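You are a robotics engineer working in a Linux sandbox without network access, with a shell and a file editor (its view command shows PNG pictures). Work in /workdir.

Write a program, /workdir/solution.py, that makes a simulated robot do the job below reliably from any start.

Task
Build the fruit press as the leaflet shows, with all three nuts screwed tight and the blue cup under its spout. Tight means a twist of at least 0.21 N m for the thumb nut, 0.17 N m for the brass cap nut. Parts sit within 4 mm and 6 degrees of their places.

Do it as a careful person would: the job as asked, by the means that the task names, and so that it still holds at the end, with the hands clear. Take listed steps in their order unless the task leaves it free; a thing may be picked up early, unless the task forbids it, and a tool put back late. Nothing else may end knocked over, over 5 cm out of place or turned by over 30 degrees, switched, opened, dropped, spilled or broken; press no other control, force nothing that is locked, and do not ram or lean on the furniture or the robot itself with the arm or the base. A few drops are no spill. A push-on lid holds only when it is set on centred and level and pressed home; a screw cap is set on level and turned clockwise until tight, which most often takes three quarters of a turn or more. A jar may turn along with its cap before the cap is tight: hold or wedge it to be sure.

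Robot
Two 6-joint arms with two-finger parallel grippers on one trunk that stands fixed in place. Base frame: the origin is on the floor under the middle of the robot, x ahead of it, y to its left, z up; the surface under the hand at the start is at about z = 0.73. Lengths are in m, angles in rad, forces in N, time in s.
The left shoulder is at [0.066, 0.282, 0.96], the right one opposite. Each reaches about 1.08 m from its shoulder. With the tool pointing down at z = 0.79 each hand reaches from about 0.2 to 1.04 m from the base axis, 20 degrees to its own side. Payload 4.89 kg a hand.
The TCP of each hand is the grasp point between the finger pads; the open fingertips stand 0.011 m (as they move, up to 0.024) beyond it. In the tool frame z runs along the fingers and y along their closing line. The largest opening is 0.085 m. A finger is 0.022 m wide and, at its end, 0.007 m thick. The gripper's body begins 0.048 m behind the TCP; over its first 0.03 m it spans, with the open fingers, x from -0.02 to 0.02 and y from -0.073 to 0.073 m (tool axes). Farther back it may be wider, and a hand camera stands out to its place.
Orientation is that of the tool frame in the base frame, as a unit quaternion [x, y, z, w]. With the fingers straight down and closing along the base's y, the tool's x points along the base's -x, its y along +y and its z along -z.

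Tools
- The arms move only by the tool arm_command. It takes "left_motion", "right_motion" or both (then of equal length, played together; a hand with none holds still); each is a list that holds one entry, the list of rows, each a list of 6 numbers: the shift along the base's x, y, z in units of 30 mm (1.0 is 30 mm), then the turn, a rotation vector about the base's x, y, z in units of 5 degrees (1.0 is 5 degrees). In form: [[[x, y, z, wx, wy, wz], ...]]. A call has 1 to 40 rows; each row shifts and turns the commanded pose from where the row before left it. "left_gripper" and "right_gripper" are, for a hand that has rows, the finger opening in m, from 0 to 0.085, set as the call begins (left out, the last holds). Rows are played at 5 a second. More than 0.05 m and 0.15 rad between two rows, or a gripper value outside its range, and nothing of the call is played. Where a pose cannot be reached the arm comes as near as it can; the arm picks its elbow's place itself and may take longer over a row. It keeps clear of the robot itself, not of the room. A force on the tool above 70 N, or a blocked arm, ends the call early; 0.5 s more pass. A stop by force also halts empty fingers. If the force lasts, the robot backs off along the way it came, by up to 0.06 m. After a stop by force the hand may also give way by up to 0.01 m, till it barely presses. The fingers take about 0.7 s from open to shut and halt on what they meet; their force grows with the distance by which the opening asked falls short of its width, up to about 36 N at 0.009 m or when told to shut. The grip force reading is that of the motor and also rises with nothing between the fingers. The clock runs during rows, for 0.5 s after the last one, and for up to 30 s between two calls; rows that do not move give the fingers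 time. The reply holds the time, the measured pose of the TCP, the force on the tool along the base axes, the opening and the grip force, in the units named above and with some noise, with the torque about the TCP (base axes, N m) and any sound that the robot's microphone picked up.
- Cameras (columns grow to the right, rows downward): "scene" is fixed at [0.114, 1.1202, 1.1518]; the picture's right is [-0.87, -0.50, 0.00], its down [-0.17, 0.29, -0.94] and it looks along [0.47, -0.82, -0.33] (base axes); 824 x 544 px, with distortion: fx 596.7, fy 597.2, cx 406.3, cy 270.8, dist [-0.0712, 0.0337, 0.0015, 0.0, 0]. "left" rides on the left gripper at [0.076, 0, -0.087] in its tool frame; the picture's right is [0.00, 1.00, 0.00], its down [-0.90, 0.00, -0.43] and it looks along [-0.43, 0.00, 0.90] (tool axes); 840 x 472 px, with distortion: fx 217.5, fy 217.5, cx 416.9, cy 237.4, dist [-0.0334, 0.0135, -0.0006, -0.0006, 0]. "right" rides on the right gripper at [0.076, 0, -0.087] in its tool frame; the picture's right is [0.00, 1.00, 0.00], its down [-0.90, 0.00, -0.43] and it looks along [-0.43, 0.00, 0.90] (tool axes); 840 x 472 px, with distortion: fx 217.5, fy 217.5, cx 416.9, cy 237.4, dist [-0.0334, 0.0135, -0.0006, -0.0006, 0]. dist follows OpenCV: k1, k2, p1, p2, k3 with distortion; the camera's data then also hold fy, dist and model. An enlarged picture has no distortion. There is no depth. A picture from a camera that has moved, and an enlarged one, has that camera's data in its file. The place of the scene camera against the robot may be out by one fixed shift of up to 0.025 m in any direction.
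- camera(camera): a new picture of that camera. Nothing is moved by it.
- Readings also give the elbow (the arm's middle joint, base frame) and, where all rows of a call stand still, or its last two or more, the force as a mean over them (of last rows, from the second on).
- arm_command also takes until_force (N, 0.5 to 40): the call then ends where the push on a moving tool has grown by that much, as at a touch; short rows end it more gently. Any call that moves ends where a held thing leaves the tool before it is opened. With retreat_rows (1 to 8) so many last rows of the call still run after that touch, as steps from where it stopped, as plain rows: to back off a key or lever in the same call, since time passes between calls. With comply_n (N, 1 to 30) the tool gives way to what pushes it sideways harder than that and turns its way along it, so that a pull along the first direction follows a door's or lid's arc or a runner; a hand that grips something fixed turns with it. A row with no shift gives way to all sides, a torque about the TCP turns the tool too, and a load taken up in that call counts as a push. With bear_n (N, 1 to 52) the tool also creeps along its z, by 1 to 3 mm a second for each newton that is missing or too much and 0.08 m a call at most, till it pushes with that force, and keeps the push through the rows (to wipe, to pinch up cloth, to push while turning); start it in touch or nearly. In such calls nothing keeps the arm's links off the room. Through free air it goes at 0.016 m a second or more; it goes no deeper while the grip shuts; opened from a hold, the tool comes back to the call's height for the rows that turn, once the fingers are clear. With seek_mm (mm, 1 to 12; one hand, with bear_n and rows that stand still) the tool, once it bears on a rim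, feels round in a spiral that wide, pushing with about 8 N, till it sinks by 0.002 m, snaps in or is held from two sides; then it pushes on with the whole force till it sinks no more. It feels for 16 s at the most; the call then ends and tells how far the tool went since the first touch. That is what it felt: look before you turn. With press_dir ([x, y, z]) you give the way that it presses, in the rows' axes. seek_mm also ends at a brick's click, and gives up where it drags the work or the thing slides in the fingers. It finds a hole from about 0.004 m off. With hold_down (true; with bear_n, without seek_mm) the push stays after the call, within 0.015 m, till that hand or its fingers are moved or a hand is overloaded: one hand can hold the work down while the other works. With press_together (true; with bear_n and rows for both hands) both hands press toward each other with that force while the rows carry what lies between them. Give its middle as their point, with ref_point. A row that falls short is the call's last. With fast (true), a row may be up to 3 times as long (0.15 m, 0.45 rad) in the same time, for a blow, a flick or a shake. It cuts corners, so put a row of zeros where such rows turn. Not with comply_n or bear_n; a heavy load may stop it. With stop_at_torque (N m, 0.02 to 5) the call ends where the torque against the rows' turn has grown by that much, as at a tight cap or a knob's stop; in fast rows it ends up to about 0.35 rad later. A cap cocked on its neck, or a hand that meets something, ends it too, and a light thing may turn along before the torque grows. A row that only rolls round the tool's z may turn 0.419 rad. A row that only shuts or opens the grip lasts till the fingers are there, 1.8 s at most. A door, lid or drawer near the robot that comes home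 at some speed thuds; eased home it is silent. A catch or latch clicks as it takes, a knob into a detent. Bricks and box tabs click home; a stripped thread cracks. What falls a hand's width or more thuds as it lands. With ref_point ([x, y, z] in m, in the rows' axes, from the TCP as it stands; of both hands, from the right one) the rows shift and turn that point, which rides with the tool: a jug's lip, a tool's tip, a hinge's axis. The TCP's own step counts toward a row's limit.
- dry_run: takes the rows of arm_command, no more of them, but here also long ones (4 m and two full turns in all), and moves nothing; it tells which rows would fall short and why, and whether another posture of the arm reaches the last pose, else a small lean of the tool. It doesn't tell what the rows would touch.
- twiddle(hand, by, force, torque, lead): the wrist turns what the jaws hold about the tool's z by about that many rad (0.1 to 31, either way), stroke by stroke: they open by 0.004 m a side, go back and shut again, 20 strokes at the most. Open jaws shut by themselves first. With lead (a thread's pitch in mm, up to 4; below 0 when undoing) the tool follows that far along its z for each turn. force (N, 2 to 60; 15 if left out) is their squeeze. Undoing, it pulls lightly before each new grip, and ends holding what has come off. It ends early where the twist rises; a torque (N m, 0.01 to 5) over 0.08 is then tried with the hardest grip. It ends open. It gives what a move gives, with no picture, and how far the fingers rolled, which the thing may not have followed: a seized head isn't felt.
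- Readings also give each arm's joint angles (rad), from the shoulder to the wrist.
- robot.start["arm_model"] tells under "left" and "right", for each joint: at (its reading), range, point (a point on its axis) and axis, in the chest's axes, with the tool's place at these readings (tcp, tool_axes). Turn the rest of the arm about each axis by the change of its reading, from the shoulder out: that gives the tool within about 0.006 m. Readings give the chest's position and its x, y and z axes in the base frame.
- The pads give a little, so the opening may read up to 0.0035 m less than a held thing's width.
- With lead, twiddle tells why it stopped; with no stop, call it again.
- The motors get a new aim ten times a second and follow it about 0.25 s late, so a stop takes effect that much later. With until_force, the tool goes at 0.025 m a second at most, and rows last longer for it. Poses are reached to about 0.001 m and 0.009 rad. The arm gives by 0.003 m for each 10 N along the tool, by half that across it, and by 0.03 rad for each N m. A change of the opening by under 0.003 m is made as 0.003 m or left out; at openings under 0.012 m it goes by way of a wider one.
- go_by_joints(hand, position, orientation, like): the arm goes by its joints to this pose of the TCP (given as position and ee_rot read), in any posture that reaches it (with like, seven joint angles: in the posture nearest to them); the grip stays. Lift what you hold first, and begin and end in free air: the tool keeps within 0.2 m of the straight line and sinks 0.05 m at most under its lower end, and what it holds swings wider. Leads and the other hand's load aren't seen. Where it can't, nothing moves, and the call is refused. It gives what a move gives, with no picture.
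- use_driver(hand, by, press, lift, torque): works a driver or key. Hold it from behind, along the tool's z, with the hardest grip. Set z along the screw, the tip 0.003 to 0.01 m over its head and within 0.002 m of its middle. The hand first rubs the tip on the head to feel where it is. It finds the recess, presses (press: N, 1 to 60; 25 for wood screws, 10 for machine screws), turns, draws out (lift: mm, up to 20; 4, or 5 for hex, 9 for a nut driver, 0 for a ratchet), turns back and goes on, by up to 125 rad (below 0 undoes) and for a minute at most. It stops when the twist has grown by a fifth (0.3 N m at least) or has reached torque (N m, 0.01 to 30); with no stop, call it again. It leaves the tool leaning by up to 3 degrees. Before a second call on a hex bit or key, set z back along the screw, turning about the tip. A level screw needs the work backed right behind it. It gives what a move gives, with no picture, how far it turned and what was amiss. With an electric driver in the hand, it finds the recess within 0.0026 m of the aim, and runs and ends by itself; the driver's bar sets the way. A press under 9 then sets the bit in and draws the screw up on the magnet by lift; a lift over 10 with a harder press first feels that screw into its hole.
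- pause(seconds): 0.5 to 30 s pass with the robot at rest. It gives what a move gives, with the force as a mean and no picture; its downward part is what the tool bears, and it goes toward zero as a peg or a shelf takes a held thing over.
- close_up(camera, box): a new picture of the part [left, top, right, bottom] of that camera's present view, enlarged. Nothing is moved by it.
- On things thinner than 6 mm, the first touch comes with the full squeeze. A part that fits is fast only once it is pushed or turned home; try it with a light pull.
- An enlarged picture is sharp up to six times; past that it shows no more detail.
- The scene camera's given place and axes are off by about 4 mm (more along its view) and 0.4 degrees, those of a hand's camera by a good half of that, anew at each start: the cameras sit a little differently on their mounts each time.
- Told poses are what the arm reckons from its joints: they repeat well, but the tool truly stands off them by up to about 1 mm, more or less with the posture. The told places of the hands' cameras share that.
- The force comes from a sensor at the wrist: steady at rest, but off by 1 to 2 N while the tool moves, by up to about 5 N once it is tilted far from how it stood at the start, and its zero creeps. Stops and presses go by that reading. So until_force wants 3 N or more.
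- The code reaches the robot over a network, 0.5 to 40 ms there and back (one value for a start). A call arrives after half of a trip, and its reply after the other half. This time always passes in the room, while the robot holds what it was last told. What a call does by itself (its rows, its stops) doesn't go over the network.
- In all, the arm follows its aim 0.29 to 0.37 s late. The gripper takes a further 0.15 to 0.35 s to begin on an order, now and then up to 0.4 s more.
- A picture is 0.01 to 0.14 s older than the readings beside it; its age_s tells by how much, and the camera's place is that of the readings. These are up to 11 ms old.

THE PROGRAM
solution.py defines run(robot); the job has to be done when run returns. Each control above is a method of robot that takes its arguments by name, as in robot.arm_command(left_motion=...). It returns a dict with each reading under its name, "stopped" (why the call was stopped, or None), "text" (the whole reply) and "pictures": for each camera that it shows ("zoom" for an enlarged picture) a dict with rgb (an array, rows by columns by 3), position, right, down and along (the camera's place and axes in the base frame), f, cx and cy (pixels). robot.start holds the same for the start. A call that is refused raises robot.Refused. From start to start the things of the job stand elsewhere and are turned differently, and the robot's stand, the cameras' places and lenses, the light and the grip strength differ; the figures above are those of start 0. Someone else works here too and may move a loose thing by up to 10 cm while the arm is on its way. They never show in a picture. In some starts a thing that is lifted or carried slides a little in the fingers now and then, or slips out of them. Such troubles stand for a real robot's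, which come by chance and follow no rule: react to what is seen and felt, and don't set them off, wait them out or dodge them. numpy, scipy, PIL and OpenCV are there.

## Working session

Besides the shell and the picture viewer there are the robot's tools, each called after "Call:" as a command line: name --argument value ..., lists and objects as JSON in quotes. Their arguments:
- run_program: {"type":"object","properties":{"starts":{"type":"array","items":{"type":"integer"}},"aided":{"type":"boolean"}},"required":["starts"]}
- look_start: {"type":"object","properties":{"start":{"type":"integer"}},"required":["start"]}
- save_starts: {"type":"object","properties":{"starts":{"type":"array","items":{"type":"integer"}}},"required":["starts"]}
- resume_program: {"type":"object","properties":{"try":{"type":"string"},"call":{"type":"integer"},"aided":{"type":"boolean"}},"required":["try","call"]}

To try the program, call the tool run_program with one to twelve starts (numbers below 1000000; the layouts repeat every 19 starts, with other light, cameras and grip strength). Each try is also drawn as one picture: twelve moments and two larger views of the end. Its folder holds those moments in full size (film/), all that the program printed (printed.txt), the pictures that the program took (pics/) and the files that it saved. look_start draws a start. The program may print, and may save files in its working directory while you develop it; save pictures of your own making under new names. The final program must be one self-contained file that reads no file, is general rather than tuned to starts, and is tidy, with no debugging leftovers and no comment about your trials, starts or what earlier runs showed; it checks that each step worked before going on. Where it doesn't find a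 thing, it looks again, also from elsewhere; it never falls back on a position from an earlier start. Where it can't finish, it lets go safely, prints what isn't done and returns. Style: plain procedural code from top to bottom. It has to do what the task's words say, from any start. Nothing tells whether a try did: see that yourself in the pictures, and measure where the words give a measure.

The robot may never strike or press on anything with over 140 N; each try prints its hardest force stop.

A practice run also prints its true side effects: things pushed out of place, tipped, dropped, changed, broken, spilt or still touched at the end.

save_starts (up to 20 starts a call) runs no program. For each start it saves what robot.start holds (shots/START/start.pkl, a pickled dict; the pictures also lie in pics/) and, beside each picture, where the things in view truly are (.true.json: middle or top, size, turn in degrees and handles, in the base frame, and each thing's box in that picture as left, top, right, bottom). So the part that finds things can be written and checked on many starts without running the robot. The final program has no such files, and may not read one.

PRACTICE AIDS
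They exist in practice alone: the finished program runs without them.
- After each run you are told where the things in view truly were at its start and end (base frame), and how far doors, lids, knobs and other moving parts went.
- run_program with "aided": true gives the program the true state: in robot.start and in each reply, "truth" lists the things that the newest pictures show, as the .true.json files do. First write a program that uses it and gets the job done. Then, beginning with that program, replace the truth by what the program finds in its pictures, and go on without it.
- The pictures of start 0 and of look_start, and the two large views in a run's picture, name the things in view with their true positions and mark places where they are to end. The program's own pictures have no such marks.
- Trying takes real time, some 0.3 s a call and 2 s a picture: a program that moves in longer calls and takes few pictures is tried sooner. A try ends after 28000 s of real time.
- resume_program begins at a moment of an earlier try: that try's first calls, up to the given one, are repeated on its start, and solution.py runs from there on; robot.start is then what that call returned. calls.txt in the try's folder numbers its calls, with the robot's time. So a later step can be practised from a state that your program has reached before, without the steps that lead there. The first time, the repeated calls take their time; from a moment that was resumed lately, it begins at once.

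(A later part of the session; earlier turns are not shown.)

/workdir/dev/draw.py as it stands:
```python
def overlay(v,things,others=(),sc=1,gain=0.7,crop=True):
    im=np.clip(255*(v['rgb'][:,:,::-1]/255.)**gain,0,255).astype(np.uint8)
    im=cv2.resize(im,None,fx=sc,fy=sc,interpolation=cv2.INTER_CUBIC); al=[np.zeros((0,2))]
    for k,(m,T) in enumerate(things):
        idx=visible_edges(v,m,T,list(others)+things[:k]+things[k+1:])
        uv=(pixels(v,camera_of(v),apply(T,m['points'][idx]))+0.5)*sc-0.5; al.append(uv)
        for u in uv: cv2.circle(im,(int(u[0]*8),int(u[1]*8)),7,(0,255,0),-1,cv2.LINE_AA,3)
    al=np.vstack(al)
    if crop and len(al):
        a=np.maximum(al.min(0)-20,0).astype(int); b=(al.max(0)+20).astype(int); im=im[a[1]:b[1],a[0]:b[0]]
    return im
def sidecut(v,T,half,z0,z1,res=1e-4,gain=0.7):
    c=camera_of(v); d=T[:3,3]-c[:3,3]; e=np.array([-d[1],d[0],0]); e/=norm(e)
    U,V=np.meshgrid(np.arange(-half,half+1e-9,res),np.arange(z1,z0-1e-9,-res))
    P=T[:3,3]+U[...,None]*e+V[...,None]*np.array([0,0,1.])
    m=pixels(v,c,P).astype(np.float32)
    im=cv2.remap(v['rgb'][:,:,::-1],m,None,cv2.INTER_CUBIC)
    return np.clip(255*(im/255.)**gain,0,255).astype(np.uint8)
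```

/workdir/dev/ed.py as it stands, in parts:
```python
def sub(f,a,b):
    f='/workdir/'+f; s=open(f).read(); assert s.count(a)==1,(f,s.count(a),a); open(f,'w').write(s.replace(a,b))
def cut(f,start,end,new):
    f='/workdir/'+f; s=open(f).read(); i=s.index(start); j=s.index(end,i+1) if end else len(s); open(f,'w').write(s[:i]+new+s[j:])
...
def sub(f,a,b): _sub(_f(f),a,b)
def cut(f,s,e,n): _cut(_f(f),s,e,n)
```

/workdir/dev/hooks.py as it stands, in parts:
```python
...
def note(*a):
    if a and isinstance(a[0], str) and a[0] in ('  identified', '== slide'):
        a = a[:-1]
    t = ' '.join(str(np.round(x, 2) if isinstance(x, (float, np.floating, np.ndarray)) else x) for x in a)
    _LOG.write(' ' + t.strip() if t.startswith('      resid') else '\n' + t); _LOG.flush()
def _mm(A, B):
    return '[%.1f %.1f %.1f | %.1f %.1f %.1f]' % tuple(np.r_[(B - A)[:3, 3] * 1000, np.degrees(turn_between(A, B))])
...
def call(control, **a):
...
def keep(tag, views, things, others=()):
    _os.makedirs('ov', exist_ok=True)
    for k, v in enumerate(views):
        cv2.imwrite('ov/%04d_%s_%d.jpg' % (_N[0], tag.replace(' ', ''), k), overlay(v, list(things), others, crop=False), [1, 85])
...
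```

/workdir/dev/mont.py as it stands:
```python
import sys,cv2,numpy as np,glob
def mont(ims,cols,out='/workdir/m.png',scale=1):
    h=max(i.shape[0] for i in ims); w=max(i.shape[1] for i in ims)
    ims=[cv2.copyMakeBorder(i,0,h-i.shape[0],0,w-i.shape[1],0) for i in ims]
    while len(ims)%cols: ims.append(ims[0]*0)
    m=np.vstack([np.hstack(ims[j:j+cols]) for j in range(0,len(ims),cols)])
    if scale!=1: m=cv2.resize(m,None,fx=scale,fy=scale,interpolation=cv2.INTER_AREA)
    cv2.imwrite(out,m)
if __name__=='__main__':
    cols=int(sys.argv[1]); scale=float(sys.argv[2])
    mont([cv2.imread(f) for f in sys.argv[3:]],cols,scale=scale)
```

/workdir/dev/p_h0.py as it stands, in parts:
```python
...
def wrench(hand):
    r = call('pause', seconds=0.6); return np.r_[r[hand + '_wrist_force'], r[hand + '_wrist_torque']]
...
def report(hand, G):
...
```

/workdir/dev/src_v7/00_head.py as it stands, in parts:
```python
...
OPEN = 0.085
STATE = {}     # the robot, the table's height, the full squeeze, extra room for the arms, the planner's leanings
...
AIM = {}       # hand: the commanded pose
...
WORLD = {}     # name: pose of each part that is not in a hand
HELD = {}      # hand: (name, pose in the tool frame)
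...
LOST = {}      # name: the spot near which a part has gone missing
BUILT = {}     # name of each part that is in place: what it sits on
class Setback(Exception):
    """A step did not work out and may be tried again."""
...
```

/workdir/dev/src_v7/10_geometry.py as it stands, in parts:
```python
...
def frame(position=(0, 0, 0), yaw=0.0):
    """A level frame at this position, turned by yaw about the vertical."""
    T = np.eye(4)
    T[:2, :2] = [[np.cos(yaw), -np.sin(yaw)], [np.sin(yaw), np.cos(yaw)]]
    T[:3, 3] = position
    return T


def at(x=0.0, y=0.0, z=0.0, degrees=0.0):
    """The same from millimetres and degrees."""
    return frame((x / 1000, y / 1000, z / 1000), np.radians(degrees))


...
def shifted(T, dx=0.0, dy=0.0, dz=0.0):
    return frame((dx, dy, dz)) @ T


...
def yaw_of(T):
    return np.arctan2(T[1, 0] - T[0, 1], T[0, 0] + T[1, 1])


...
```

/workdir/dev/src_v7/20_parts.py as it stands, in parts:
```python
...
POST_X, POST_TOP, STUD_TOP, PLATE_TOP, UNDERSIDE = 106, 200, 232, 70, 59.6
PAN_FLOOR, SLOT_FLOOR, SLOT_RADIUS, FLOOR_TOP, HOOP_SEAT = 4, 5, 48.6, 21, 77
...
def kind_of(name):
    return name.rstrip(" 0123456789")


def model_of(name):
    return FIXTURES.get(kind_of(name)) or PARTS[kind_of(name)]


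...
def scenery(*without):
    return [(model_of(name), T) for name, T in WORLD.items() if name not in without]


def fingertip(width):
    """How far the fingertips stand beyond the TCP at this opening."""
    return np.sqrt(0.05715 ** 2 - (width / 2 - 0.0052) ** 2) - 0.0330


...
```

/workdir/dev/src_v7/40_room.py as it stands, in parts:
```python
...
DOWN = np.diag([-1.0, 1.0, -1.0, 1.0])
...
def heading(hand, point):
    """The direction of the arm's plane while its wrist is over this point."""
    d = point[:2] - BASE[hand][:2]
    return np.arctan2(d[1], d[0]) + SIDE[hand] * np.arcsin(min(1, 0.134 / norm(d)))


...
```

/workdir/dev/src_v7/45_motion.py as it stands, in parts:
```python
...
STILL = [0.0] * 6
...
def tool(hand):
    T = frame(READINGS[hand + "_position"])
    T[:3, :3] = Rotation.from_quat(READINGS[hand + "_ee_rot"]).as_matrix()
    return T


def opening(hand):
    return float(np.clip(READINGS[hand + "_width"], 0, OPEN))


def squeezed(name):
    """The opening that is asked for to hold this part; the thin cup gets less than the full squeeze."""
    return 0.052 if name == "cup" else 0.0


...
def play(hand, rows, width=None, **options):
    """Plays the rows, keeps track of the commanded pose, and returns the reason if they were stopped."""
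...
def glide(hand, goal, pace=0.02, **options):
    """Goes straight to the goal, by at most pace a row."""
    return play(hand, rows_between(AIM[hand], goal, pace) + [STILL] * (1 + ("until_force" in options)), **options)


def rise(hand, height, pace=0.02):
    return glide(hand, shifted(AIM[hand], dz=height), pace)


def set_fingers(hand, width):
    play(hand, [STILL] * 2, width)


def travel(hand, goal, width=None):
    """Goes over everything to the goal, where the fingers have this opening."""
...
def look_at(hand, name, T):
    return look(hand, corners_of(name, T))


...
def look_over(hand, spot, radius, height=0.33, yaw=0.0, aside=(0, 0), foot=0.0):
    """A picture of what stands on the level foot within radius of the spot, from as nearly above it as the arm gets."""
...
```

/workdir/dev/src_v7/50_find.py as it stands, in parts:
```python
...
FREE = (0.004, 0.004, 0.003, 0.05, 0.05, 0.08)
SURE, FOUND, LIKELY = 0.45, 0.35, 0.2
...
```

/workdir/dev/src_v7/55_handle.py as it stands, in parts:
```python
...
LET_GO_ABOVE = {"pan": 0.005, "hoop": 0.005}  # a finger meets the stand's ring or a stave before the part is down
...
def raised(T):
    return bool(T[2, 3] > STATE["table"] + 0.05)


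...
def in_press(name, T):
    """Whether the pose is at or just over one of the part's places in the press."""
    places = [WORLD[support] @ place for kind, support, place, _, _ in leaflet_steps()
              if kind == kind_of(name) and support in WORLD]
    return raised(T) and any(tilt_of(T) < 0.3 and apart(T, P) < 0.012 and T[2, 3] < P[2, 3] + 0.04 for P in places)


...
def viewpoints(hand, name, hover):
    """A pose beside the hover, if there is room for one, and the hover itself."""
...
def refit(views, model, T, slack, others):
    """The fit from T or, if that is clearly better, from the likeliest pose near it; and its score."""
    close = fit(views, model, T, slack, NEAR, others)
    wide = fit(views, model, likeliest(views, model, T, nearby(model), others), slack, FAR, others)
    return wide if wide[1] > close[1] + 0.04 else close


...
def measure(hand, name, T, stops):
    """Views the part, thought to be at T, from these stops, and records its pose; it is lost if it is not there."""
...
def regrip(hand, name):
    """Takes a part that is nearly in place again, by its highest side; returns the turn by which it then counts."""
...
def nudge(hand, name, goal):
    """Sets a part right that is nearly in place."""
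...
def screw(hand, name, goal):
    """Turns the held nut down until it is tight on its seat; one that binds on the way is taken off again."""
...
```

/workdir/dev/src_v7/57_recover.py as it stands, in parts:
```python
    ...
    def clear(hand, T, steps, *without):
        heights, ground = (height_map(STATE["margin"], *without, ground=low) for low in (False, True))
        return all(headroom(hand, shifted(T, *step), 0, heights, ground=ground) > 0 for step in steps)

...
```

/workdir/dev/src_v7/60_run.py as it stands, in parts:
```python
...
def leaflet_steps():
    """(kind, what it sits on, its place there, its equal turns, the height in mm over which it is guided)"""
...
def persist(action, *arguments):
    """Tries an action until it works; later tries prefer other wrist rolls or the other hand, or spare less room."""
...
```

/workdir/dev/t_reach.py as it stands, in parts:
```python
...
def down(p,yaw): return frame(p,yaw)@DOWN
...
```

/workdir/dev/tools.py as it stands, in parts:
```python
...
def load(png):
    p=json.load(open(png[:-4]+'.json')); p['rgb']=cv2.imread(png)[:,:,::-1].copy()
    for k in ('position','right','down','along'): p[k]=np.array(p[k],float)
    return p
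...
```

```bash
cd /workdir; cat dev/p_h0.py; cat dev/build.py; cat > dev/p_h5.py <<'EOF'
exec(open('/workdir/dev/p_h0.py').read())
STATE.update(roll=0, leftward=2, margin=0.002)
hand = 'left'
def truth_ring(tag):
    r = call('camera', camera=hand); tr = r.get('truth') or []
    if isinstance(tr, dict): tr = tr.get(hand, tr)
    note(tag, 'truth', str(tr)[:3000])
look_over(hand, WORLD['floor'][:2, 3], 0.07, 0.27); truth_ring('before')
note('floor', str(WORLD['floor'][:3, 3].round(4).tolist()), np.degrees(yaw_of(WORLD['floor'])), 'stand', str(WORLD['stand'][:3, 3].round(4).tolist()))
H = WORLD['hoop']
def inside(T, w, tip, yaw): return frame(T[:3, 3] + (0, 0, tip / 1000 + fingertip(w)), yaw) @ DOWN
yaw = heading(hand, H[:3, 3])
travel(hand, shifted(inside(H, 0.0743, 15, yaw), dz=0.04), 0.066)
H = measure(hand, 'hoop', H, viewpoints(hand, 'hoop', AIM[hand])[::-1])
travel(hand, shifted(inside(H, 0.0743, 15, yaw), dz=0.04), 0.066)
glide(hand, inside(H, 0.0743, 15, yaw), 0.004, until_force=4)
for w in (0.072, 0.076, 0.08, 0.085):
    set_fingers(hand, w); play(hand, [STILL] * 3)
    keep('in', [look_at(hand, 'hoop', H)], [(model_of('hoop'), H)])
hold = inv(tool(hand)) @ H
rise(hand, 0.03, 0.006)
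for k in range(3):
    v = [look_at(hand, 'hoop', tool(hand) @ hold)]; T, q = refit(v, model_of('hoop'), tool(hand) @ hold, FREE, scenery('hoop'))
    keep('up', v, [(model_of('hoop'), T)]); note('held', _mm(tool(hand) @ hold, T), q)
    play(hand, [STILL] * 20)
EOF
echo '{"first":13,"last":12,"from":"044_start63","post":"p_h5.py","limit":1500}' > dev/cfg.json; python dev/build.py hooks.py x_steps.py
```

```text
def ring(hand, tag):
    """fit every stave; report radial, tangential offsets of its top against the floor's frame"""
    c = WORLD['floor'][:2, 3]
    views = [look_over(hand, c, 0.06, 0.11, aside=a, foot=0.11) for a in ((0, 0), (-0.03, 0.06), (-0.03, -0.06))]
    names = [n for n in WORLD if kind_of(n) == 'stave']; out = []; tops = []
    for n in sorted(names, key=lambda n: np.arctan2(*(WORLD[n][:2, 3] - c)[::-1])):
        T, q = refit(views, model_of(n), WORLD[n], (0.001, 0.001, 0.001, 0.05, 0.05, 0.03), scenery(n))
        top = apply(T, (0, 0, 0.088)); r = top[:2] - c; tops.append(r)
        out.append('%.0f:%.1f,%.1f(%.1f)' % (np.degrees(np.arctan2(r[1], r[0])), norm(r) * 1000, (top[2] - STATE['table']) * 1000 - 167, q))
    note('ring', tag, ' '.join(out), 'centre', np.mean(tops, 0) * 1000, 'floor-stand', (c - WORLD['stand'][:2, 3]) * 1000)
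    return c + np.mean(tops, 0)
def wrench(hand):
    r = call('pause', seconds=0.6); return np.r_[r[hand + '_wrist_force'], r[hand + '_wrist_torque']]
def take_hoop():
    st = leaflet_steps()[13]; places = [st[2] @ t for t in turns(10)]; goals = [WORLD['stand'] @ p for p in places]
    STATE.update(roll=0, leftward=2)
    hand, name, source, grip, k = choose(['hoop'], goals, 0.017)
    pick(hand, name, source, grip); rise(hand, 0.03, 0.008)
    return hand, goals[k]
def wobble(hand, T, rock=0.063, sway=0.003, top=0.0163, bottom=0.0057):
    hold = HELD[hand][1]
    side = np.arctan2(*(T @ inv(hold) - T)[1::-1, 3])
    poses = []
    for s in np.linspace(0, 1, 33):
        low, out = frame(yaw=side + 3 * np.pi * s), frame(yaw=side + 4 * np.pi * s)
        move = twist(np.r_[sway * out[:2, 0], top + (bottom - top) * s, rock * low[:3, 1]])
        poses.append(frame(T[:3, 3]) @ move @ frame(-T[:3, 3]) @ T @ inv(hold))
    glide(hand, shifted(poses[0], dz=0.008)); glide(hand, poses[0], 0.003)
    rows = [rows_between(a, b, 0.01)[0] for a, b in zip(poses, poses[1:])]
    return play(hand, rows + [STILL] * 2, until_force=5)
def report(hand, G):
    T = WORLD['hoop']; model = model_of('hoop'); views = []
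    for stop in viewpoints(hand, 'hoop', AIM[hand])[::-1]:
        if norm(stop - AIM[hand]) > 0.01: travel(hand, stop)
        views.append(look_at(hand, 'hoop', G))
    T, q = max(refit(views, model, G, FREE, scenery('hoop')), tumble(views, model, G, scenery('hoop')), key=lambda m: m[1])
    note('result', _mm(G, T), q, 'misfit', misfit('hoop', T, G)); print('result', _mm(G, T), round(q, 2)); WORLD['hoop'] = T
    keep('res', views, [(model, T)], scenery('hoop'))
import sys,glob
src=''.join(open(f).read() for f in sorted(glob.glob('/workdir/src/[0-8]*.py')))
extra=''.join(open('/workdir/dev/'+f).read() for f in sys.argv[1:])
open('/workdir/solution.py','w').write(src+extra)
compile(src+extra,'solution.py','exec'); print(len(src.split('\n')),'lines')
1984 lines
```

Call:
resume_program --try "044_start63" --call 307 --aided true

```text
start 63: the program ran to its end; ended at 562 s after 30 calls; force stops 0; side effects: press hoop is still touched; picture: runs/061_start63/film.png
truly, at the start (base frame, m): fruit press stand middle [0.615, 0.201, 0.846], turned -90.0 degrees; tasting cup middle [0.447, 0.489, 0.762], turned 84.0 degrees; juice pan middle [0.662, 0.583, 0.746], turned -90.0 degrees; basket floor middle [0.492, 0.603, 0.745], turned -90.0 degrees; wooden stave middle [0.471, -0.031, 0.779], turned -93.0 degrees; wooden stave middle [0.468, -0.087, 0.779], turned -93.0 degrees; wooden stave middle [0.465, -0.143, 0.779], turned -93.0 degrees; wooden stave middle [0.462, -0.199, 0.779], turned -93.0 degrees; wooden stave middle [0.459, -0.255, 0.779], turned -93.0 degrees; wooden stave middle [0.541, -0.035, 0.779], turned -93.0 degrees; wooden stave middle [0.538, -0.091, 0.779], turned -93.0 degrees; wooden stave middle [0.535,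 -0.147, 0.779], turned -93.0 degrees; wooden stave middle [0.532, -0.203, 0.779], turned -93.0 degrees; wooden stave middle [0.529, -0.259, 0.779], turned -93.0 degrees; basket hoop middle [0.565, 0.427, 0.745], turned -90.0 degrees; press plunger middle [0.707, 0.42, 0.78], turned -90.0 degrees
truly, at the end (base frame, m): fruit press stand middle [0.615, 0.201, 0.846], turned -90.0 degrees; tasting cup middle [0.49, 0.201, 0.757], turned 54.0 degrees; juice pan middle [0.595, 0.201, 0.811], turned -90.0 degrees; basket floor middle [0.616, 0.2, 0.814], turned 162.0 degrees; wooden stave middle [0.666, 0.2, 0.853], turned -90.0 degrees; wooden stave middle [0.657, 0.171, 0.853], turned 54.0 degrees; wooden stave middle [0.631, 0.153, 0.853], turned 18.0 degrees; wooden stave middle [0.601, 0.247, 0.853], turned 18.0 degrees; wooden stave middle [0.576, 0.171, 0.853], turned -54.0 degrees; wooden stave middle [0.656, 0.23, 0.853], turned -54.0 degrees; wooden stave middle [0.632, 0.247, 0.853], turned -18.0 degrees; wooden stave middle [0.601, 0.153, 0.853], turned -18.0 degrees; wooden stave middle [0.576, 0.229, 0.853], turned 54.0 degrees; wooden stave middle [0.567, 0.2, 0.853], turned -90.0 degrees; basket hoop middle [0.565, 0.427, 0.779], turned -90.0 degrees; press plunger middle [0.707, 0.42, 0.78], turned -90.0 degrees
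```

```bash
cd /workdir; cut -c1-3200 runs/061_start63/log.txt; ls runs/061_start63/ov; python dev/mont.py 3 0.6 runs/061_start63/ov/*_in_* runs/061_start63/ov/*_up_*
```

```text
STEP 13 after call 307 real 385
    #308 520s arm l n=17  [0.6613, 0.2018, 1.0012] F [-0.2, 0.1, 0.8] w 0.0215 0.0 
    #309 522s arm l n=2 {'left_gripper': 0.085} [0.6613, 0.2018, 1.0008] F [-0.1, 0.3, 0.8] w 0.085 0.0 
before truth [{'name': 'fruit press stand', 'centre': [0.615, 0.201, 0.846], 'size': [0.256, 0.18, 0.232], 'yaw': -90.0, 'tilt': 0, 'foot_top_z': [0.73, 0.962]}, {'name': 'tasting cup', 'centre': [0.49, 0.201, 0.757], 'size': [0.058, 0.058, 0.054], 'yaw': 54.0, 'tilt': 0, 'foot_top_z': [0.73, 0.784]}, {'name': 'juice pan', 'centre': [0.595, 0.201, 0.811], 'size': [0.156, 0.198, 0.022], 'yaw': -90.0, 'tilt': 0, 'foot_top_z': [0.8, 0.822]}, {'name': 'basket floor', 'centre': [0.616, 0.2, 0.814], 'size': [0.126, 0.12, 0.021], 'yaw': 162.0, 'tilt': 0, 'foot_top_z': [0.804, 0.825]}, {'name': 'wooden stave', 'centre': [0.666, 0.2, 0.853], 'size': [0.024, 0.009, 0.088], 'yaw': -90.0, 'tilt': 0, 'foot_top_z': [0.809, 0.897]}, {'name': 'wooden stave', 'centre': [0.657, 0.171, 0.853], 'size': [0.024, 0.009, 0.088], 'yaw': 54.0, 'tilt': 0, 'foot_top_z': [0.809, 0.897]}, {'name': 'wooden stave', 'centre': [0.631, 0.153, 0.853], 'size': [0.024, 0.009, 0.088], 'yaw': 18.0, 'tilt': 0, 'foot_top_z': [0.809, 0.897]}, {'name': 'wooden stave', 'centre': [0.601, 0.247, 0.853], 'size': [0.024, 0.009, 0.088], 'yaw': 18.0, 'tilt': 0, 'foot_top_z': [0.809, 0.897]}, {'name': 'wooden stave', 'centre': [0.576, 0.171, 0.853], 'size': [0.024, 0.009, 0.088], 'yaw': -54.0, 'tilt': 0, 'foot_top_z': [0.809, 0.897]}, {'name': 'wooden stave', 'centre': [0.656, 0.23, 0.853], 'size': [0.024, 0.009, 0.088], 'yaw':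 -54.0, 'tilt': 0, 'foot_top_z': [0.809, 0.897]}, {'name': 'wooden stave', 'centre': [0.632, 0.247, 0.853], 'size': [0.024, 0.009, 0.088], 'yaw': -18.0, 'tilt': 0, 'foot_top_z': [0.809, 0.897]}, {'name': 'wooden stave', 'centre': [0.601, 0.153, 0.853], 'size': [0.024, 0.009, 0.088], 'yaw': -18.0, 'tilt': 0, 'foot_top_z': [0.809, 0.897]}, {'name': 'wooden stave', 'centre': [0.576, 0.229, 0.853], 'size': [0.024, 0.009, 0.088], 'yaw': 54.0, 'tilt': 0, 'foot_top_z': [0.809, 0.897]}, {'name': 'wooden stave', 'centre': [0.567, 0.2, 0.853], 'size': [0.024, 0.009, 0.088], 'yaw': -90.0, 'tilt': 0, 'foot_top_z': [0.809, 0.897]}, {'name': 'basket hoop', 'centre': [0.565, 0.427, 0.745], 'size': [0.123, 0.123, 0.02], 'yaw': -90.0, 'tilt': 0, 'foot_top_z': [0.735, 0.755]}, {'name': 'press plunger', 'centre': [0.707, 0.42, 0.78], 'size': [0.085, 0.085, 0.091], 'yaw': -90.0, 'tilt': 0, 'foot_top_z': [0.735, 0.826]}]
floor [0.6159, 0.2014, 0.804] -90.15 stand [0.6153, 0.2011, 0.73]
    #312 523s arm l n=2 {'left_gripper': 0.066} [0.6613, 0.2018, 1.0008] F [0.0, 0.3, 0.9] w 0.0663 0.0 
    #313 527s arm l n=17  [0.5652, 0.4269, 0.805] F [0.5, 0.7, 1.3] w 0.0663 0.1 
    #315 530s arm l n=7  [0.5452, 0.4943, 0.8547] F [0.2, -0.6, 1.0] w 0.0663 0.1 
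  measured hoop [-0.0 0.2 0.2 | 0.1 0.0 0.0] 0.59 z 5.23
  levelled [-0.0 0.2 0.2 | 0.0 0.0 0.0] 0.59
    #317 532s arm l n=7  [0.5652, 0.4274, 0.8049] F [0.3, 0.7, 0.9] w 0.0663 0.0 
    #318 535s arm l n=13 {'until_force': 4} [0.5651, 0.4272, 0.7655] F [0.5, 0.8, 1.6] w 0.0659 0.0 stopped in row 13 (left hand): TOUCH
    #319 537s arm l n=2 {'left_gripper': 0.072} [0.5651, 0.4272, 0.7655] F [0.6, 0.5, 1.1] w 0.0722 0.1 
    #320 538s arm l n=3  [0.5651, 0.4272, 0.7655] F [0.7, 0.5, 1.4] w 0.0722 0.1 
    #322 539s arm l n=2 {'left_gripper': 0.076} [0.5651, 0.4272, 0.7651] F [0.7, 0.4, -0.2] w 0.0757 0.0 
    #323 540s arm l n=3  [0.5651, 0.4272, 0.7651] F [0.7, 0.5, -0.1] w 0.0757 0.0 
    #325 542s arm l n=2 {'left_gripper': 0.08} [0.5652, 0.4273, 0.7646] F [0.7, 0.6, 0.0] w 0.0803 0.0 
    #326 543s arm l n=3  [0.5653, 0.4273, 0.7646] F [0.7, 0.5, -0.1] w 0.0803 0.0 
    #328 544s arm l n=2 {'left_gripper': 0.085} [0.5653, 0.4273, 0.7648] F [0.8, 0.4, -0.1] w 0.0862 0.0 
    #329 545s arm l n=3  [0.5653, 0.4273, 0.7648] F [0.8, 0.6, 0.1] w 0.0862 0.0 
    #331 547s arm l n=7  [0.5649, 0.4272, 0.7948] F [0.1, 1.0, -1.0] w 0.0862 0.0 
held [0.2 -0.3 3.7 | 0.0 -0.2 0.0] 0.64
    #333 552s arm l n=20  [0.565, 0.4273, 0.7948] F [0.1, 0.9, -0.8] w 0.0862 0.0 
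held [0.1 -0.4 3.8 | -0.0 -0.1 -0.0] 0.63
    #335 557s arm l n=20  [0.565, 0.4273, 0.7948] F [0.0, 0.8, -1.1] w 0.0862 0.0 
held [0.1 -0.4 3.7 | -0.0 -0.1 -0.0] 0.63
    #337 562s arm l n=20  [0.565, 0.4272, 0.7948] F [-0.1, 0.8, -0.9] w 0.0862 0.0 
0316_mhoop_0.jpg
0316_mhoop_1.jpg
0321_in_0.jpg
0324_in_0.jpg
0327_in_0.jpg
0330_in_0.jpg
0332_up_0.jpg
0334_up_0.jpg
0336_up_0.jpg
```

View /workdir/m.png

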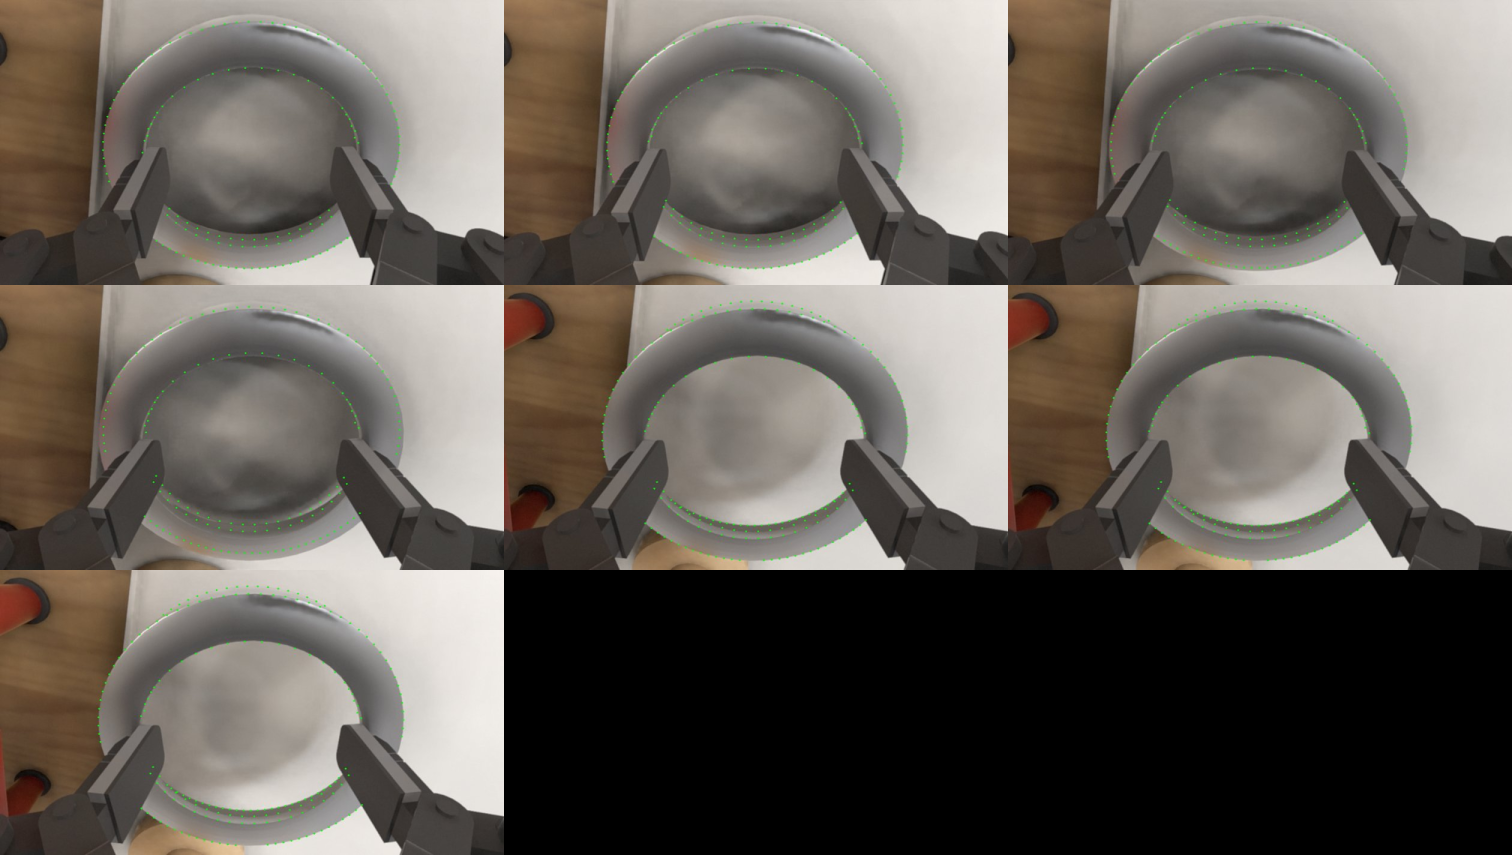

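```bash
cd /workdir; cat > dev/p_h6.py <<'EOF'
exec(open('/workdir/dev/p_h0.py').read())
STATE.update(roll=0, leftward=2, margin=0.002)
hand = 'left'
def tr(tag):
    t = call('camera', camera=hand).get('truth') or []
    F = [x for x in t if x['name'] == 'basket floor']; c = np.array(F[0]['centre'][:2]) if F else WORLD['floor'][:2, 3]
    st = sorted([x for x in t if x['name'] == 'wooden stave'], key=lambda x: np.arctan2(*(x['centre'][:2] - c)[::-1]))
    note('truth', tag, *['H %s tilt %s %s' % (np.round((x['centre'] - np.r_[c, 0.891]) * 1000), x['tilt'], x['foot_top_z']) for x in t if x['name'] == 'basket hoop'], ' '.join('%.1f/%d' % (norm(x['centre'][:2] - c) * 1000, x['tilt']) for x in st))
def inside(T, tip, yaw): return frame(T[:3, 3] + (0, 0, tip / 1000 + fingertip(0.0743)), yaw) @ DOWN
def see(hold):
    v = [look_at(hand, 'hoop', tool(hand) @ hold)]; T, q = refit(v, model_of('hoop'), tool(hand) @ hold, FREE, scenery('hoop'))
    keep('up', v, [(model_of('hoop'), T)]); note('held', _mm(tool(hand) @ hold, T), q); return inv(tool(hand)) @ T
H = WORLD['hoop']; yaw = heading(hand, H[:3, 3])
travel(hand, shifted(inside(H, 15, yaw), dz=0.04), 0.06)
H = measure(hand, 'hoop', H, [AIM[hand]])
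glide(hand, inside(H, 15, yaw), 0.004, until_force=4)
set_fingers(hand, OPEN); hold = shifted(inv(tool(hand)) @ H, dz=-0.0037); del WORLD['hoop']
rise(hand, 0.03, 0.006); hold = see(hold)
G = WORLD['stand'] @ at(z=PLATE_TOP + PAN_FLOOR + HOOP_SEAT); G = frame(G[:3, 3], yaw_of(tool(hand) @ hold))
HELD[hand] = ('hoop', hold); travel(hand, shifted(G, dz=0.04) @ inv(hold)); HELD.clear(); hold = see(hold)
glide(hand, shifted(G, dz=0.018) @ inv(hold), 0.004); w0 = wrench(hand); tr('above')
for h in (14, 12, 11, 10, 9, 8, 6, 4, 2, 0, -2):
    glide(hand, shifted(G, dz=h / 1000) @ inv(hold), 0.001); w = wrench(hand) - w0
    note('h', h, _mm(G, tool(hand) @ hold), w); tr(h)
    if h in (8, 0): see(hold)
    if w[2] > 12: break
set_fingers(hand, 0.06); tr('released'); rise(hand, 0.04, 0.006); WORLD['hoop'] = G; report(hand, G); tr('end')
EOF
echo '{"first":13,"last":12,"from":"044_start63","post":"p_h6.py","limit":1500}' > dev/cfg.json; python dev/build.py hooks.py x_steps.py
```

```text
1984 lines
```

Call:
resume_program --try "044_start63" --call 307 --aided true

```text
start 63: the program ran to its end; ended at 571 s after 54 calls; force stops 0; side effects: none; picture: runs/062_start63/film.png
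truly, at the start (base frame, m): fruit press stand middle [0.615, 0.201, 0.846], turned -90.0 degrees; tasting cup middle [0.447, 0.489, 0.762], turned 84.0 degrees; juice pan middle [0.662, 0.583, 0.746], turned -90.0 degrees; basket floor middle [0.492, 0.603, 0.745], turned -90.0 degrees; wooden stave middle [0.471, -0.031, 0.779], turned -93.0 degrees; wooden stave middle [0.468, -0.087, 0.779], turned -93.0 degrees; wooden stave middle [0.465, -0.143, 0.779], turned -93.0 degrees; wooden stave middle [0.462, -0.199, 0.779], turned -93.0 degrees; wooden stave middle [0.459, -0.255, 0.779], turned -93.0 degrees; wooden stave middle [0.541, -0.035, 0.779], turned -93.0 degrees; wooden stave middle [0.538, -0.091, 0.779], turned -93.0 degrees; wooden stave middle [0.535, -0.147, 0.779], turned -93.0 degrees; wooden stave middle [0.532, -0.203, 0.779], turned -93.0 degrees; wooden stave middle [0.529, -0.259, 0.779], turned -93.0 degrees; basket hoop middle [0.565, 0.427, 0.745], turned -90.0 degrees; press plunger middle [0.707, 0.42, 0.78], turned -90.0 degrees
truly, at the end (base frame, m): fruit press stand middle [0.615, 0.201, 0.846], turned -90.0 degrees; tasting cup middle [0.49, 0.201, 0.757], turned 54.0 degrees; juice pan middle [0.595, 0.2, 0.811], turned -90.0 degrees; basket floor middle [0.616, 0.2, 0.814], turned 162.0 degrees; wooden stave middle [0.666, 0.2, 0.853], turned -90.0 degrees; wooden stave middle [0.657, 0.17, 0.853], turned 54.0 degrees; wooden stave middle [0.631, 0.152, 0.853], turned 18.0 degrees; wooden stave middle [0.602, 0.247, 0.853], turned 18.0 degrees; wooden stave middle [0.576, 0.171, 0.853], turned -54.0 degrees; wooden stave middle [0.657, 0.229, 0.853], turned -54.0 degrees; wooden stave middle [0.632, 0.247, 0.853],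 turned -18.0 degrees; wooden stave middle [0.601, 0.153, 0.853], turned -17.0 degrees; wooden stave middle [0.576, 0.229, 0.853], turned 54.0 degrees; wooden stave middle [0.566, 0.2, 0.853], turned -90.0 degrees; basket hoop middle [0.616, 0.201, 0.891], turned -89.0 degrees; press plunger middle [0.707, 0.42, 0.78], turned -90.0 degrees
result [0.8 0.4 0.2 | -0.2 -0.1 0.0] 0.73
```

```bash
cd /workdir; grep -v '^    #' runs/062_start63/log.txt | cut -c1-220
```

```text
STEP 13 after call 307 real 0
  measured hoop [0.0 -0.0 0.0 | 0.3 0.0 0.0] 0.66 z 5.02
  levelled [0.0 -0.1 0.1 | 0.0 0.0 0.0] 0.66
held [-0.4 -0.1 -0.5 | 0.0 -0.1 0.0] 0.62
held [-0.0 0.1 0.3 | 0.1 0.1 0.0] 0.73
truth above H [-1.  1. 18.] tilt 0 [0.898, 0.919] 49.4/0 49.3/0 49.3/0 50.2/0 50.0/0 50.0/0 49.6/0 49.3/0 49.4/0 49.0/0
h 14 [0.2 -0.5 14.1 | 0.1 -0.1 0.1] [ 0.6  -0.1  -0.5   0.03  0.1  -0.01]
truth 14 H [-1.  1. 14.] tilt 0 [0.894, 0.915] 49.4/0 49.3/0 49.3/0 50.2/0 50.0/0 50.0/0 49.6/0 49.3/0 49.4/0 49.0/0
h 12 [0.1 -0.2 12.3 | 0.1 -0.1 0.1] [ 0.9  -0.2  -0.3   0.03  0.14 -0.01]
truth 12 H [-1.  1. 12.] tilt 0 [0.893, 0.914] 49.4/0 49.3/0 49.3/0 50.2/0 50.0/0 50.0/0 49.6/0 49.3/0 49.4/0 49.0/0
h 11 [0.2 -0.1 11.1 | 0.1 -0.1 0.1] [ 0.6   0.1   0.3   0.    0.13 -0.01]
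truth 11 H [-1.  1. 11.] tilt 0 [0.892, 0.913] 49.4/0 49.3/0 49.3/0 50.2/0 50.0/0 50.0/0 49.6/0 49.3/0 49.4/0 49.0/0
h 10 [0.1 -0.3 10.2 | 0.1 -0.1 0.1] [0.5  0.   1.1  0.01 0.08 0.  ]
truth 10 H [-1.  2. 10.] tilt 1 [0.889, 0.913] 49.4/0 49.3/0 48.4/1 49.4/1 50.0/0 50.0/0 49.6/0 49.3/0 49.4/0 49.0/0
h 9 [0.6 0.7 9.5 | 0.0 -0.2 0.1] [ 0.4  -0.7   0.9   0.02  0.04  0.  ]
truth 9 H [-1.  4. 10.] tilt 2 [0.888, 0.913] 49.4/0 48.1/1 48.4/2 48.8/1 50.0/0 50.0/0 49.6/0 49.3/0 49.4/0 49.0/0
h 8 [0.4 0.2 8.2 | 0.0 -0.2 0.1] [ 0.5  -0.2   2.2   0.06  0.11 -0.01]
truth 8 H [-1.  4.  9.] tilt 3 [0.886, 0.914] 49.4/0 48.1/1 48.4/3 48.8/2 50.0/1 50.0/0 49.6/0 49.3/0 49.4/0 49.0/0
held [-1.1 2.6 0.6 | -2.8 -0.9 -0.0] 0.69
h 6 [-0.0 0.6 7.9 | -0.1 -0.3 0.1] [ 0.2   0.1   5.1  -0.07  0.06 -0.01]
truth 6 H [-2.  5.  8.] tilt 3 [0.885, 0.914] 49.4/0 48.1/2 48.4/3 48.0/2 49.0/1 50.0/0 49.6/0 49.3/0 49.4/0 49.0/0
h 4 [0.1 -0.6 3.4 | -0.1 -0.3 0.2] [ 1.1   0.    4.2  -0.15 -0.03  0.06]
truth 4 H [-2.  3.  5.] tilt 2 [0.882, 0.909] 49.4/0 48.4/2 48.4/2 48.8/2 49.0/1 50.8/0 49.6/0 50.3/0 49.4/0 50.0/0
h 2 [-0.6 -0.0 0.6 | 0.0 -0.2 0.2] [ 1.9  -0.6   3.5  -0.09  0.05  0.04]
truth 2 H [-2.  3.  2.] tilt 2 [0.88, 0.906] 49.4/0 49.6/1 49.3/2 48.8/2 49.0/1 50.8/0 50.6/0 50.3/0 49.4/0 50.0/0
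h 0 [-0.1 -0.1 0.3 | 0.0 -0.2 0.2] [ 1.   -0.3   5.5  -0.02  0.06  0.05]
truth 0 H [-2.  2.  2.] tilt 2 [0.88, 0.906] 49.4/0 49.6/1 49.3/2 49.4/1 49.0/1 50.8/0 50.6/0 50.3/0 49.4/0 50.0/0
held [-1.1 1.4 1.7 | -1.0 -1.4 -0.0] 0.73
h -2 [0.7 -0.0 -0.1 | 0.1 -0.3 0.2] [1.1  0.3  9.5  0.02 0.11 0.07]
truth -2 H [-1.  2.  2.] tilt 1 [0.881, 0.905] 49.4/0 49.3/1 49.3/1 49.4/1 50.0/0 50.8/0 50.6/0 49.0/1 49.4/0 50.0/0
truth released H [0. 1. 0.] tilt 0 [0.881, 0.901] 49.4/0 49.3/2 50.3/1 50.8/0 50.0/0 50.2/0 49.6/1 49.0/1 49.4/0 50.0/0
result [0.8 0.4 0.2 | -0.2 -0.1 0.0] 0.73 misfit 0.23
truth end H [0. 1. 0.] tilt 0 [0.881, 0.901] 49.4/0 49.3/2 50.3/1 50.8/0 50.0/0 50.2/0 49.6/1 49.0/1 49.4/0 50.0/0
```

```bash
cd /workdir; cat > /tmp/e2.py <<'EOF'
import sys; sys.path.insert(0,'/workdir/dev')
from ed import sub, cut
sub('55_handle','"hoop": (52.7, 10, 26, 17.3, 0),','"hoop": (0, 17.5, 69, 80, 0),')
sub('55_handle','''LET_GO_ABOVE = {"pan": 0.005, "hoop": 0.005}  # a finger meets the stand's ring or a stave before the part is down
''','''''')
sub('55_handle','"hoop": 0.011,','"hoop": 0.002,')
sub('55_handle','''    return shifted(T @ grip, dz=LET_GO_ABOVE[name]) if name in LET_GO_ABOVE and in_press(name, T) else T @ grip''',
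'''    """The tool's pose for the grip; on the pan, a finger meets the stand's ring before the pan is down."""
    return shifted(T @ grip, dz=0.005 * (name == "pan" and in_press(name, T)))''')
sub('55_handle','until_force=10 if raised(T) and name != "hoop" else 4','until_force=10 if raised(T) else 4')
cut('55_handle','def seat_hoop','def settle','')
sub('55_handle','(seat_hoop if name == "hoop" else nudge)(hand, name, goal)','nudge(hand, name, goal)')
sub('55_handle','''The crossbar is taken
    by the square on its screw. On flat faces the hand may slant, to add to its reach or to keep off a post."""''','''The hoop hangs level on
    the backs of the fingers, spread inside it. The crossbar is taken by the square on its screw. On flat faces the
    hand may slant, to add to its reach or to keep off a post."""''')
sub('45_motion','''    """The opening that is asked for to hold this part; the thin cup gets less than the full squeeze."""
    return 0.052 if name == "cup" else 0.0
''','''    """The opening that holds this part: the thin cup gets less than the full squeeze, the hoop is held from inside."""
    return {"cup": 0.052, "hoop": 0.08}.get(name, 0.0)


def dropped(hand):
    """Notes that the held part has gone, and gives the setback to raise."""
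    name, hold = HELD.pop(hand)
    LOST[name] = (tool(hand) @ hold)[:2, 3]
    return Setback(f"the {kind_of(name)} is not in the fingers any more")
''')
sub('45_motion','''        if hand in HELD and ("left the tool" in (stopped or "") or opening(hand) < squeezed(HELD[hand][0]) + 0.0008):
            name, hold = HELD.pop(hand)
            LOST[name] = (tool(hand) @ hold)[:2, 3]
            raise Setback(f"the {kind_of(name)} is not in the fingers any more")
''','''        if hand in HELD:
            empty = HELD[hand][0] != "hoop" and opening(hand) < squeezed(HELD[hand][0]) + 0.0008
            if empty or "left the tool" in (stopped or ""):
                raise dropped(hand)
''')
sub('55_handle','''    T = fits[np.argmax([quality - doubt for (_, quality), doubt in zip(fits, (0, 0.04, 0.08))])][0]
''','''    T, quality = fits[np.argmax([quality - doubt for (_, quality), doubt in zip(fits, (0, 0.04, 0.08))])]
''')
sub('55_handle','''    HELD[hand] = (name, inv(tool(hand)) @ T)
''','''    if name == "hoop" and quality < FOUND:
        raise dropped(hand)
    HELD[hand] = (name, inv(tool(hand)) @ T)
''')
EOF
python /tmp/e2.py; cat dev/ed.py; cat > dev/p_h7.py <<'EOF'
exec(open('/workdir/dev/p_h0.py').read())
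STATE.update(roll=0, leftward=2, margin=0.002)
def tr(tag, hand='left'):
    t = call('camera', camera=hand).get('truth') or []
    F = [x for x in t if x['name'] == 'basket floor']; c = np.array(F[0]['centre'][:2]) if F else WORLD['floor'][:2, 3]
    st = sorted([x for x in t if x['name'] == 'wooden stave'], key=lambda x: np.arctan2(*(x['centre'][:2] - c)[::-1]))
    note('truth', tag, *['H %s tilt %s %s' % (np.round((x['centre'] - np.r_[c, 0.891]) * 1000), x['tilt'], x['foot_top_z']) for x in t if x['name'] == 'basket hoop'], ' '.join('%.1f/%d' % (norm(x['centre'][:2] - c) * 1000, x['tilt']) + '!' * (abs(x['centre'][2] - 0.853) > 0.0011) for x in st))
for rep in range(_json.load(open('/workdir/dev/cfg.json')).get('reps', 4)):
    note('---- rep', rep)
    if not persist(install, *leaflet_steps()[13]): break
    tr('placed')
    regrip('left', 'hoop'); BUILT.pop('hoop'); rise('left', 0.03, 0.004); tr('lifted')
    persist(tidy_up)
EOF
echo '{"first":13,"last":12,"from":"044_start63","post":"p_h7.py","limit":1500,"reps":5}' > dev/cfg.json; python dev/build.py hooks.py x_steps.py
```

```text
def sub(f,a,b):
    f='/workdir/'+f; s=open(f).read(); assert s.count(a)==1,(f,s.count(a),a); open(f,'w').write(s.replace(a,b))
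def cut(f,start,end,new):
    f='/workdir/'+f; s=open(f).read(); i=s.index(start); j=s.index(end,i+1) if end else len(s); open(f,'w').write(s[:i]+new+s[j:])
import glob as _g
_sub,_cut=sub,cut
def _f(f): return f if '/' in f else 'src/'+_g.glob('/workdir/src/'+f+'*')[0].split('/')[-1]
def sub(f,a,b): _sub(_f(f),a,b)
def cut(f,s,e,n): _cut(_f(f),s,e,n)
1973 lines
```

Call:
resume_program --try "044_start63" --call 307 --aided true

```text
start 63: the program ran to its end; ended at 1303 s after 274 calls; force stops 0; side effects: none; picture: runs/063_start63/film.png
truly, at the start (base frame, m): fruit press stand middle [0.615, 0.201, 0.846], turned -90.0 degrees; tasting cup middle [0.447, 0.489, 0.762], turned 84.0 degrees; juice pan middle [0.662, 0.583, 0.746], turned -90.0 degrees; basket floor middle [0.492, 0.603, 0.745], turned -90.0 degrees; wooden stave middle [0.471, -0.031, 0.779], turned -93.0 degrees; wooden stave middle [0.468, -0.087, 0.779], turned -93.0 degrees; wooden stave middle [0.465, -0.143, 0.779], turned -93.0 degrees; wooden stave middle [0.462, -0.199, 0.779], turned -93.0 degrees; wooden stave middle [0.459, -0.255, 0.779], turned -93.0 degrees; wooden stave middle [0.541, -0.035, 0.779], turned -93.0 degrees; wooden stave middle [0.538, -0.091, 0.779], turned -93.0 degrees; wooden stave middle [0.535, -0.147, 0.779], turned -93.0 degrees; wooden stave middle [0.532, -0.203, 0.779], turned -93.0 degrees; wooden stave middle [0.529, -0.259, 0.779], turned -93.0 degrees; basket hoop middle [0.565, 0.427, 0.745], turned -90.0 degrees; press plunger middle [0.707, 0.42, 0.78], turned -90.0 degrees
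truly, at the end (base frame, m): fruit press stand middle [0.615, 0.201, 0.846], turned -90.0 degrees; tasting cup middle [0.49, 0.201, 0.757], turned 54.0 degrees; juice pan middle [0.594, 0.2, 0.811], turned -90.0 degrees; basket floor middle [0.615, 0.201, 0.814], turned 161.0 degrees; wooden stave middle [0.577, 0.429, 0.739], turned -67.0 degrees; wooden stave middle [0.655, 0.171, 0.853], turned 53.0 degrees; wooden stave middle [0.629, 0.154, 0.853], turned 16.0 degrees; wooden stave middle [0.601, 0.249, 0.853], turned 18.0 degrees; wooden stave middle [0.51, 0.395, 0.747], turned -56.0 degrees; wooden stave middle [0.656, 0.229, 0.853], turned -55.0 degrees; wooden stave middle [0.631, 0.248, 0.853], turned -20.0 degrees; wooden stave middle [0.6, 0.156, 0.853], turned -19.0 degrees; wooden stave middle [0.575, 0.231, 0.853], turned 54.0 degrees; wooden stave middle [0.567, 0.201, 0.853], turned -91.0 degrees; basket hoop middle [0.617, 0.205, 0.893], turned -155.0 degrees; press plunger middle [0.707, 0.42, 0.78], turned -90.0 degrees
Setback: the hoop is not in the fingers any more.
Setback: the hoop is not in the fingers any more.
Setback: the hoop is not in the fingers any more.
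Giving up: the hoop is nowhere to be seen.
```

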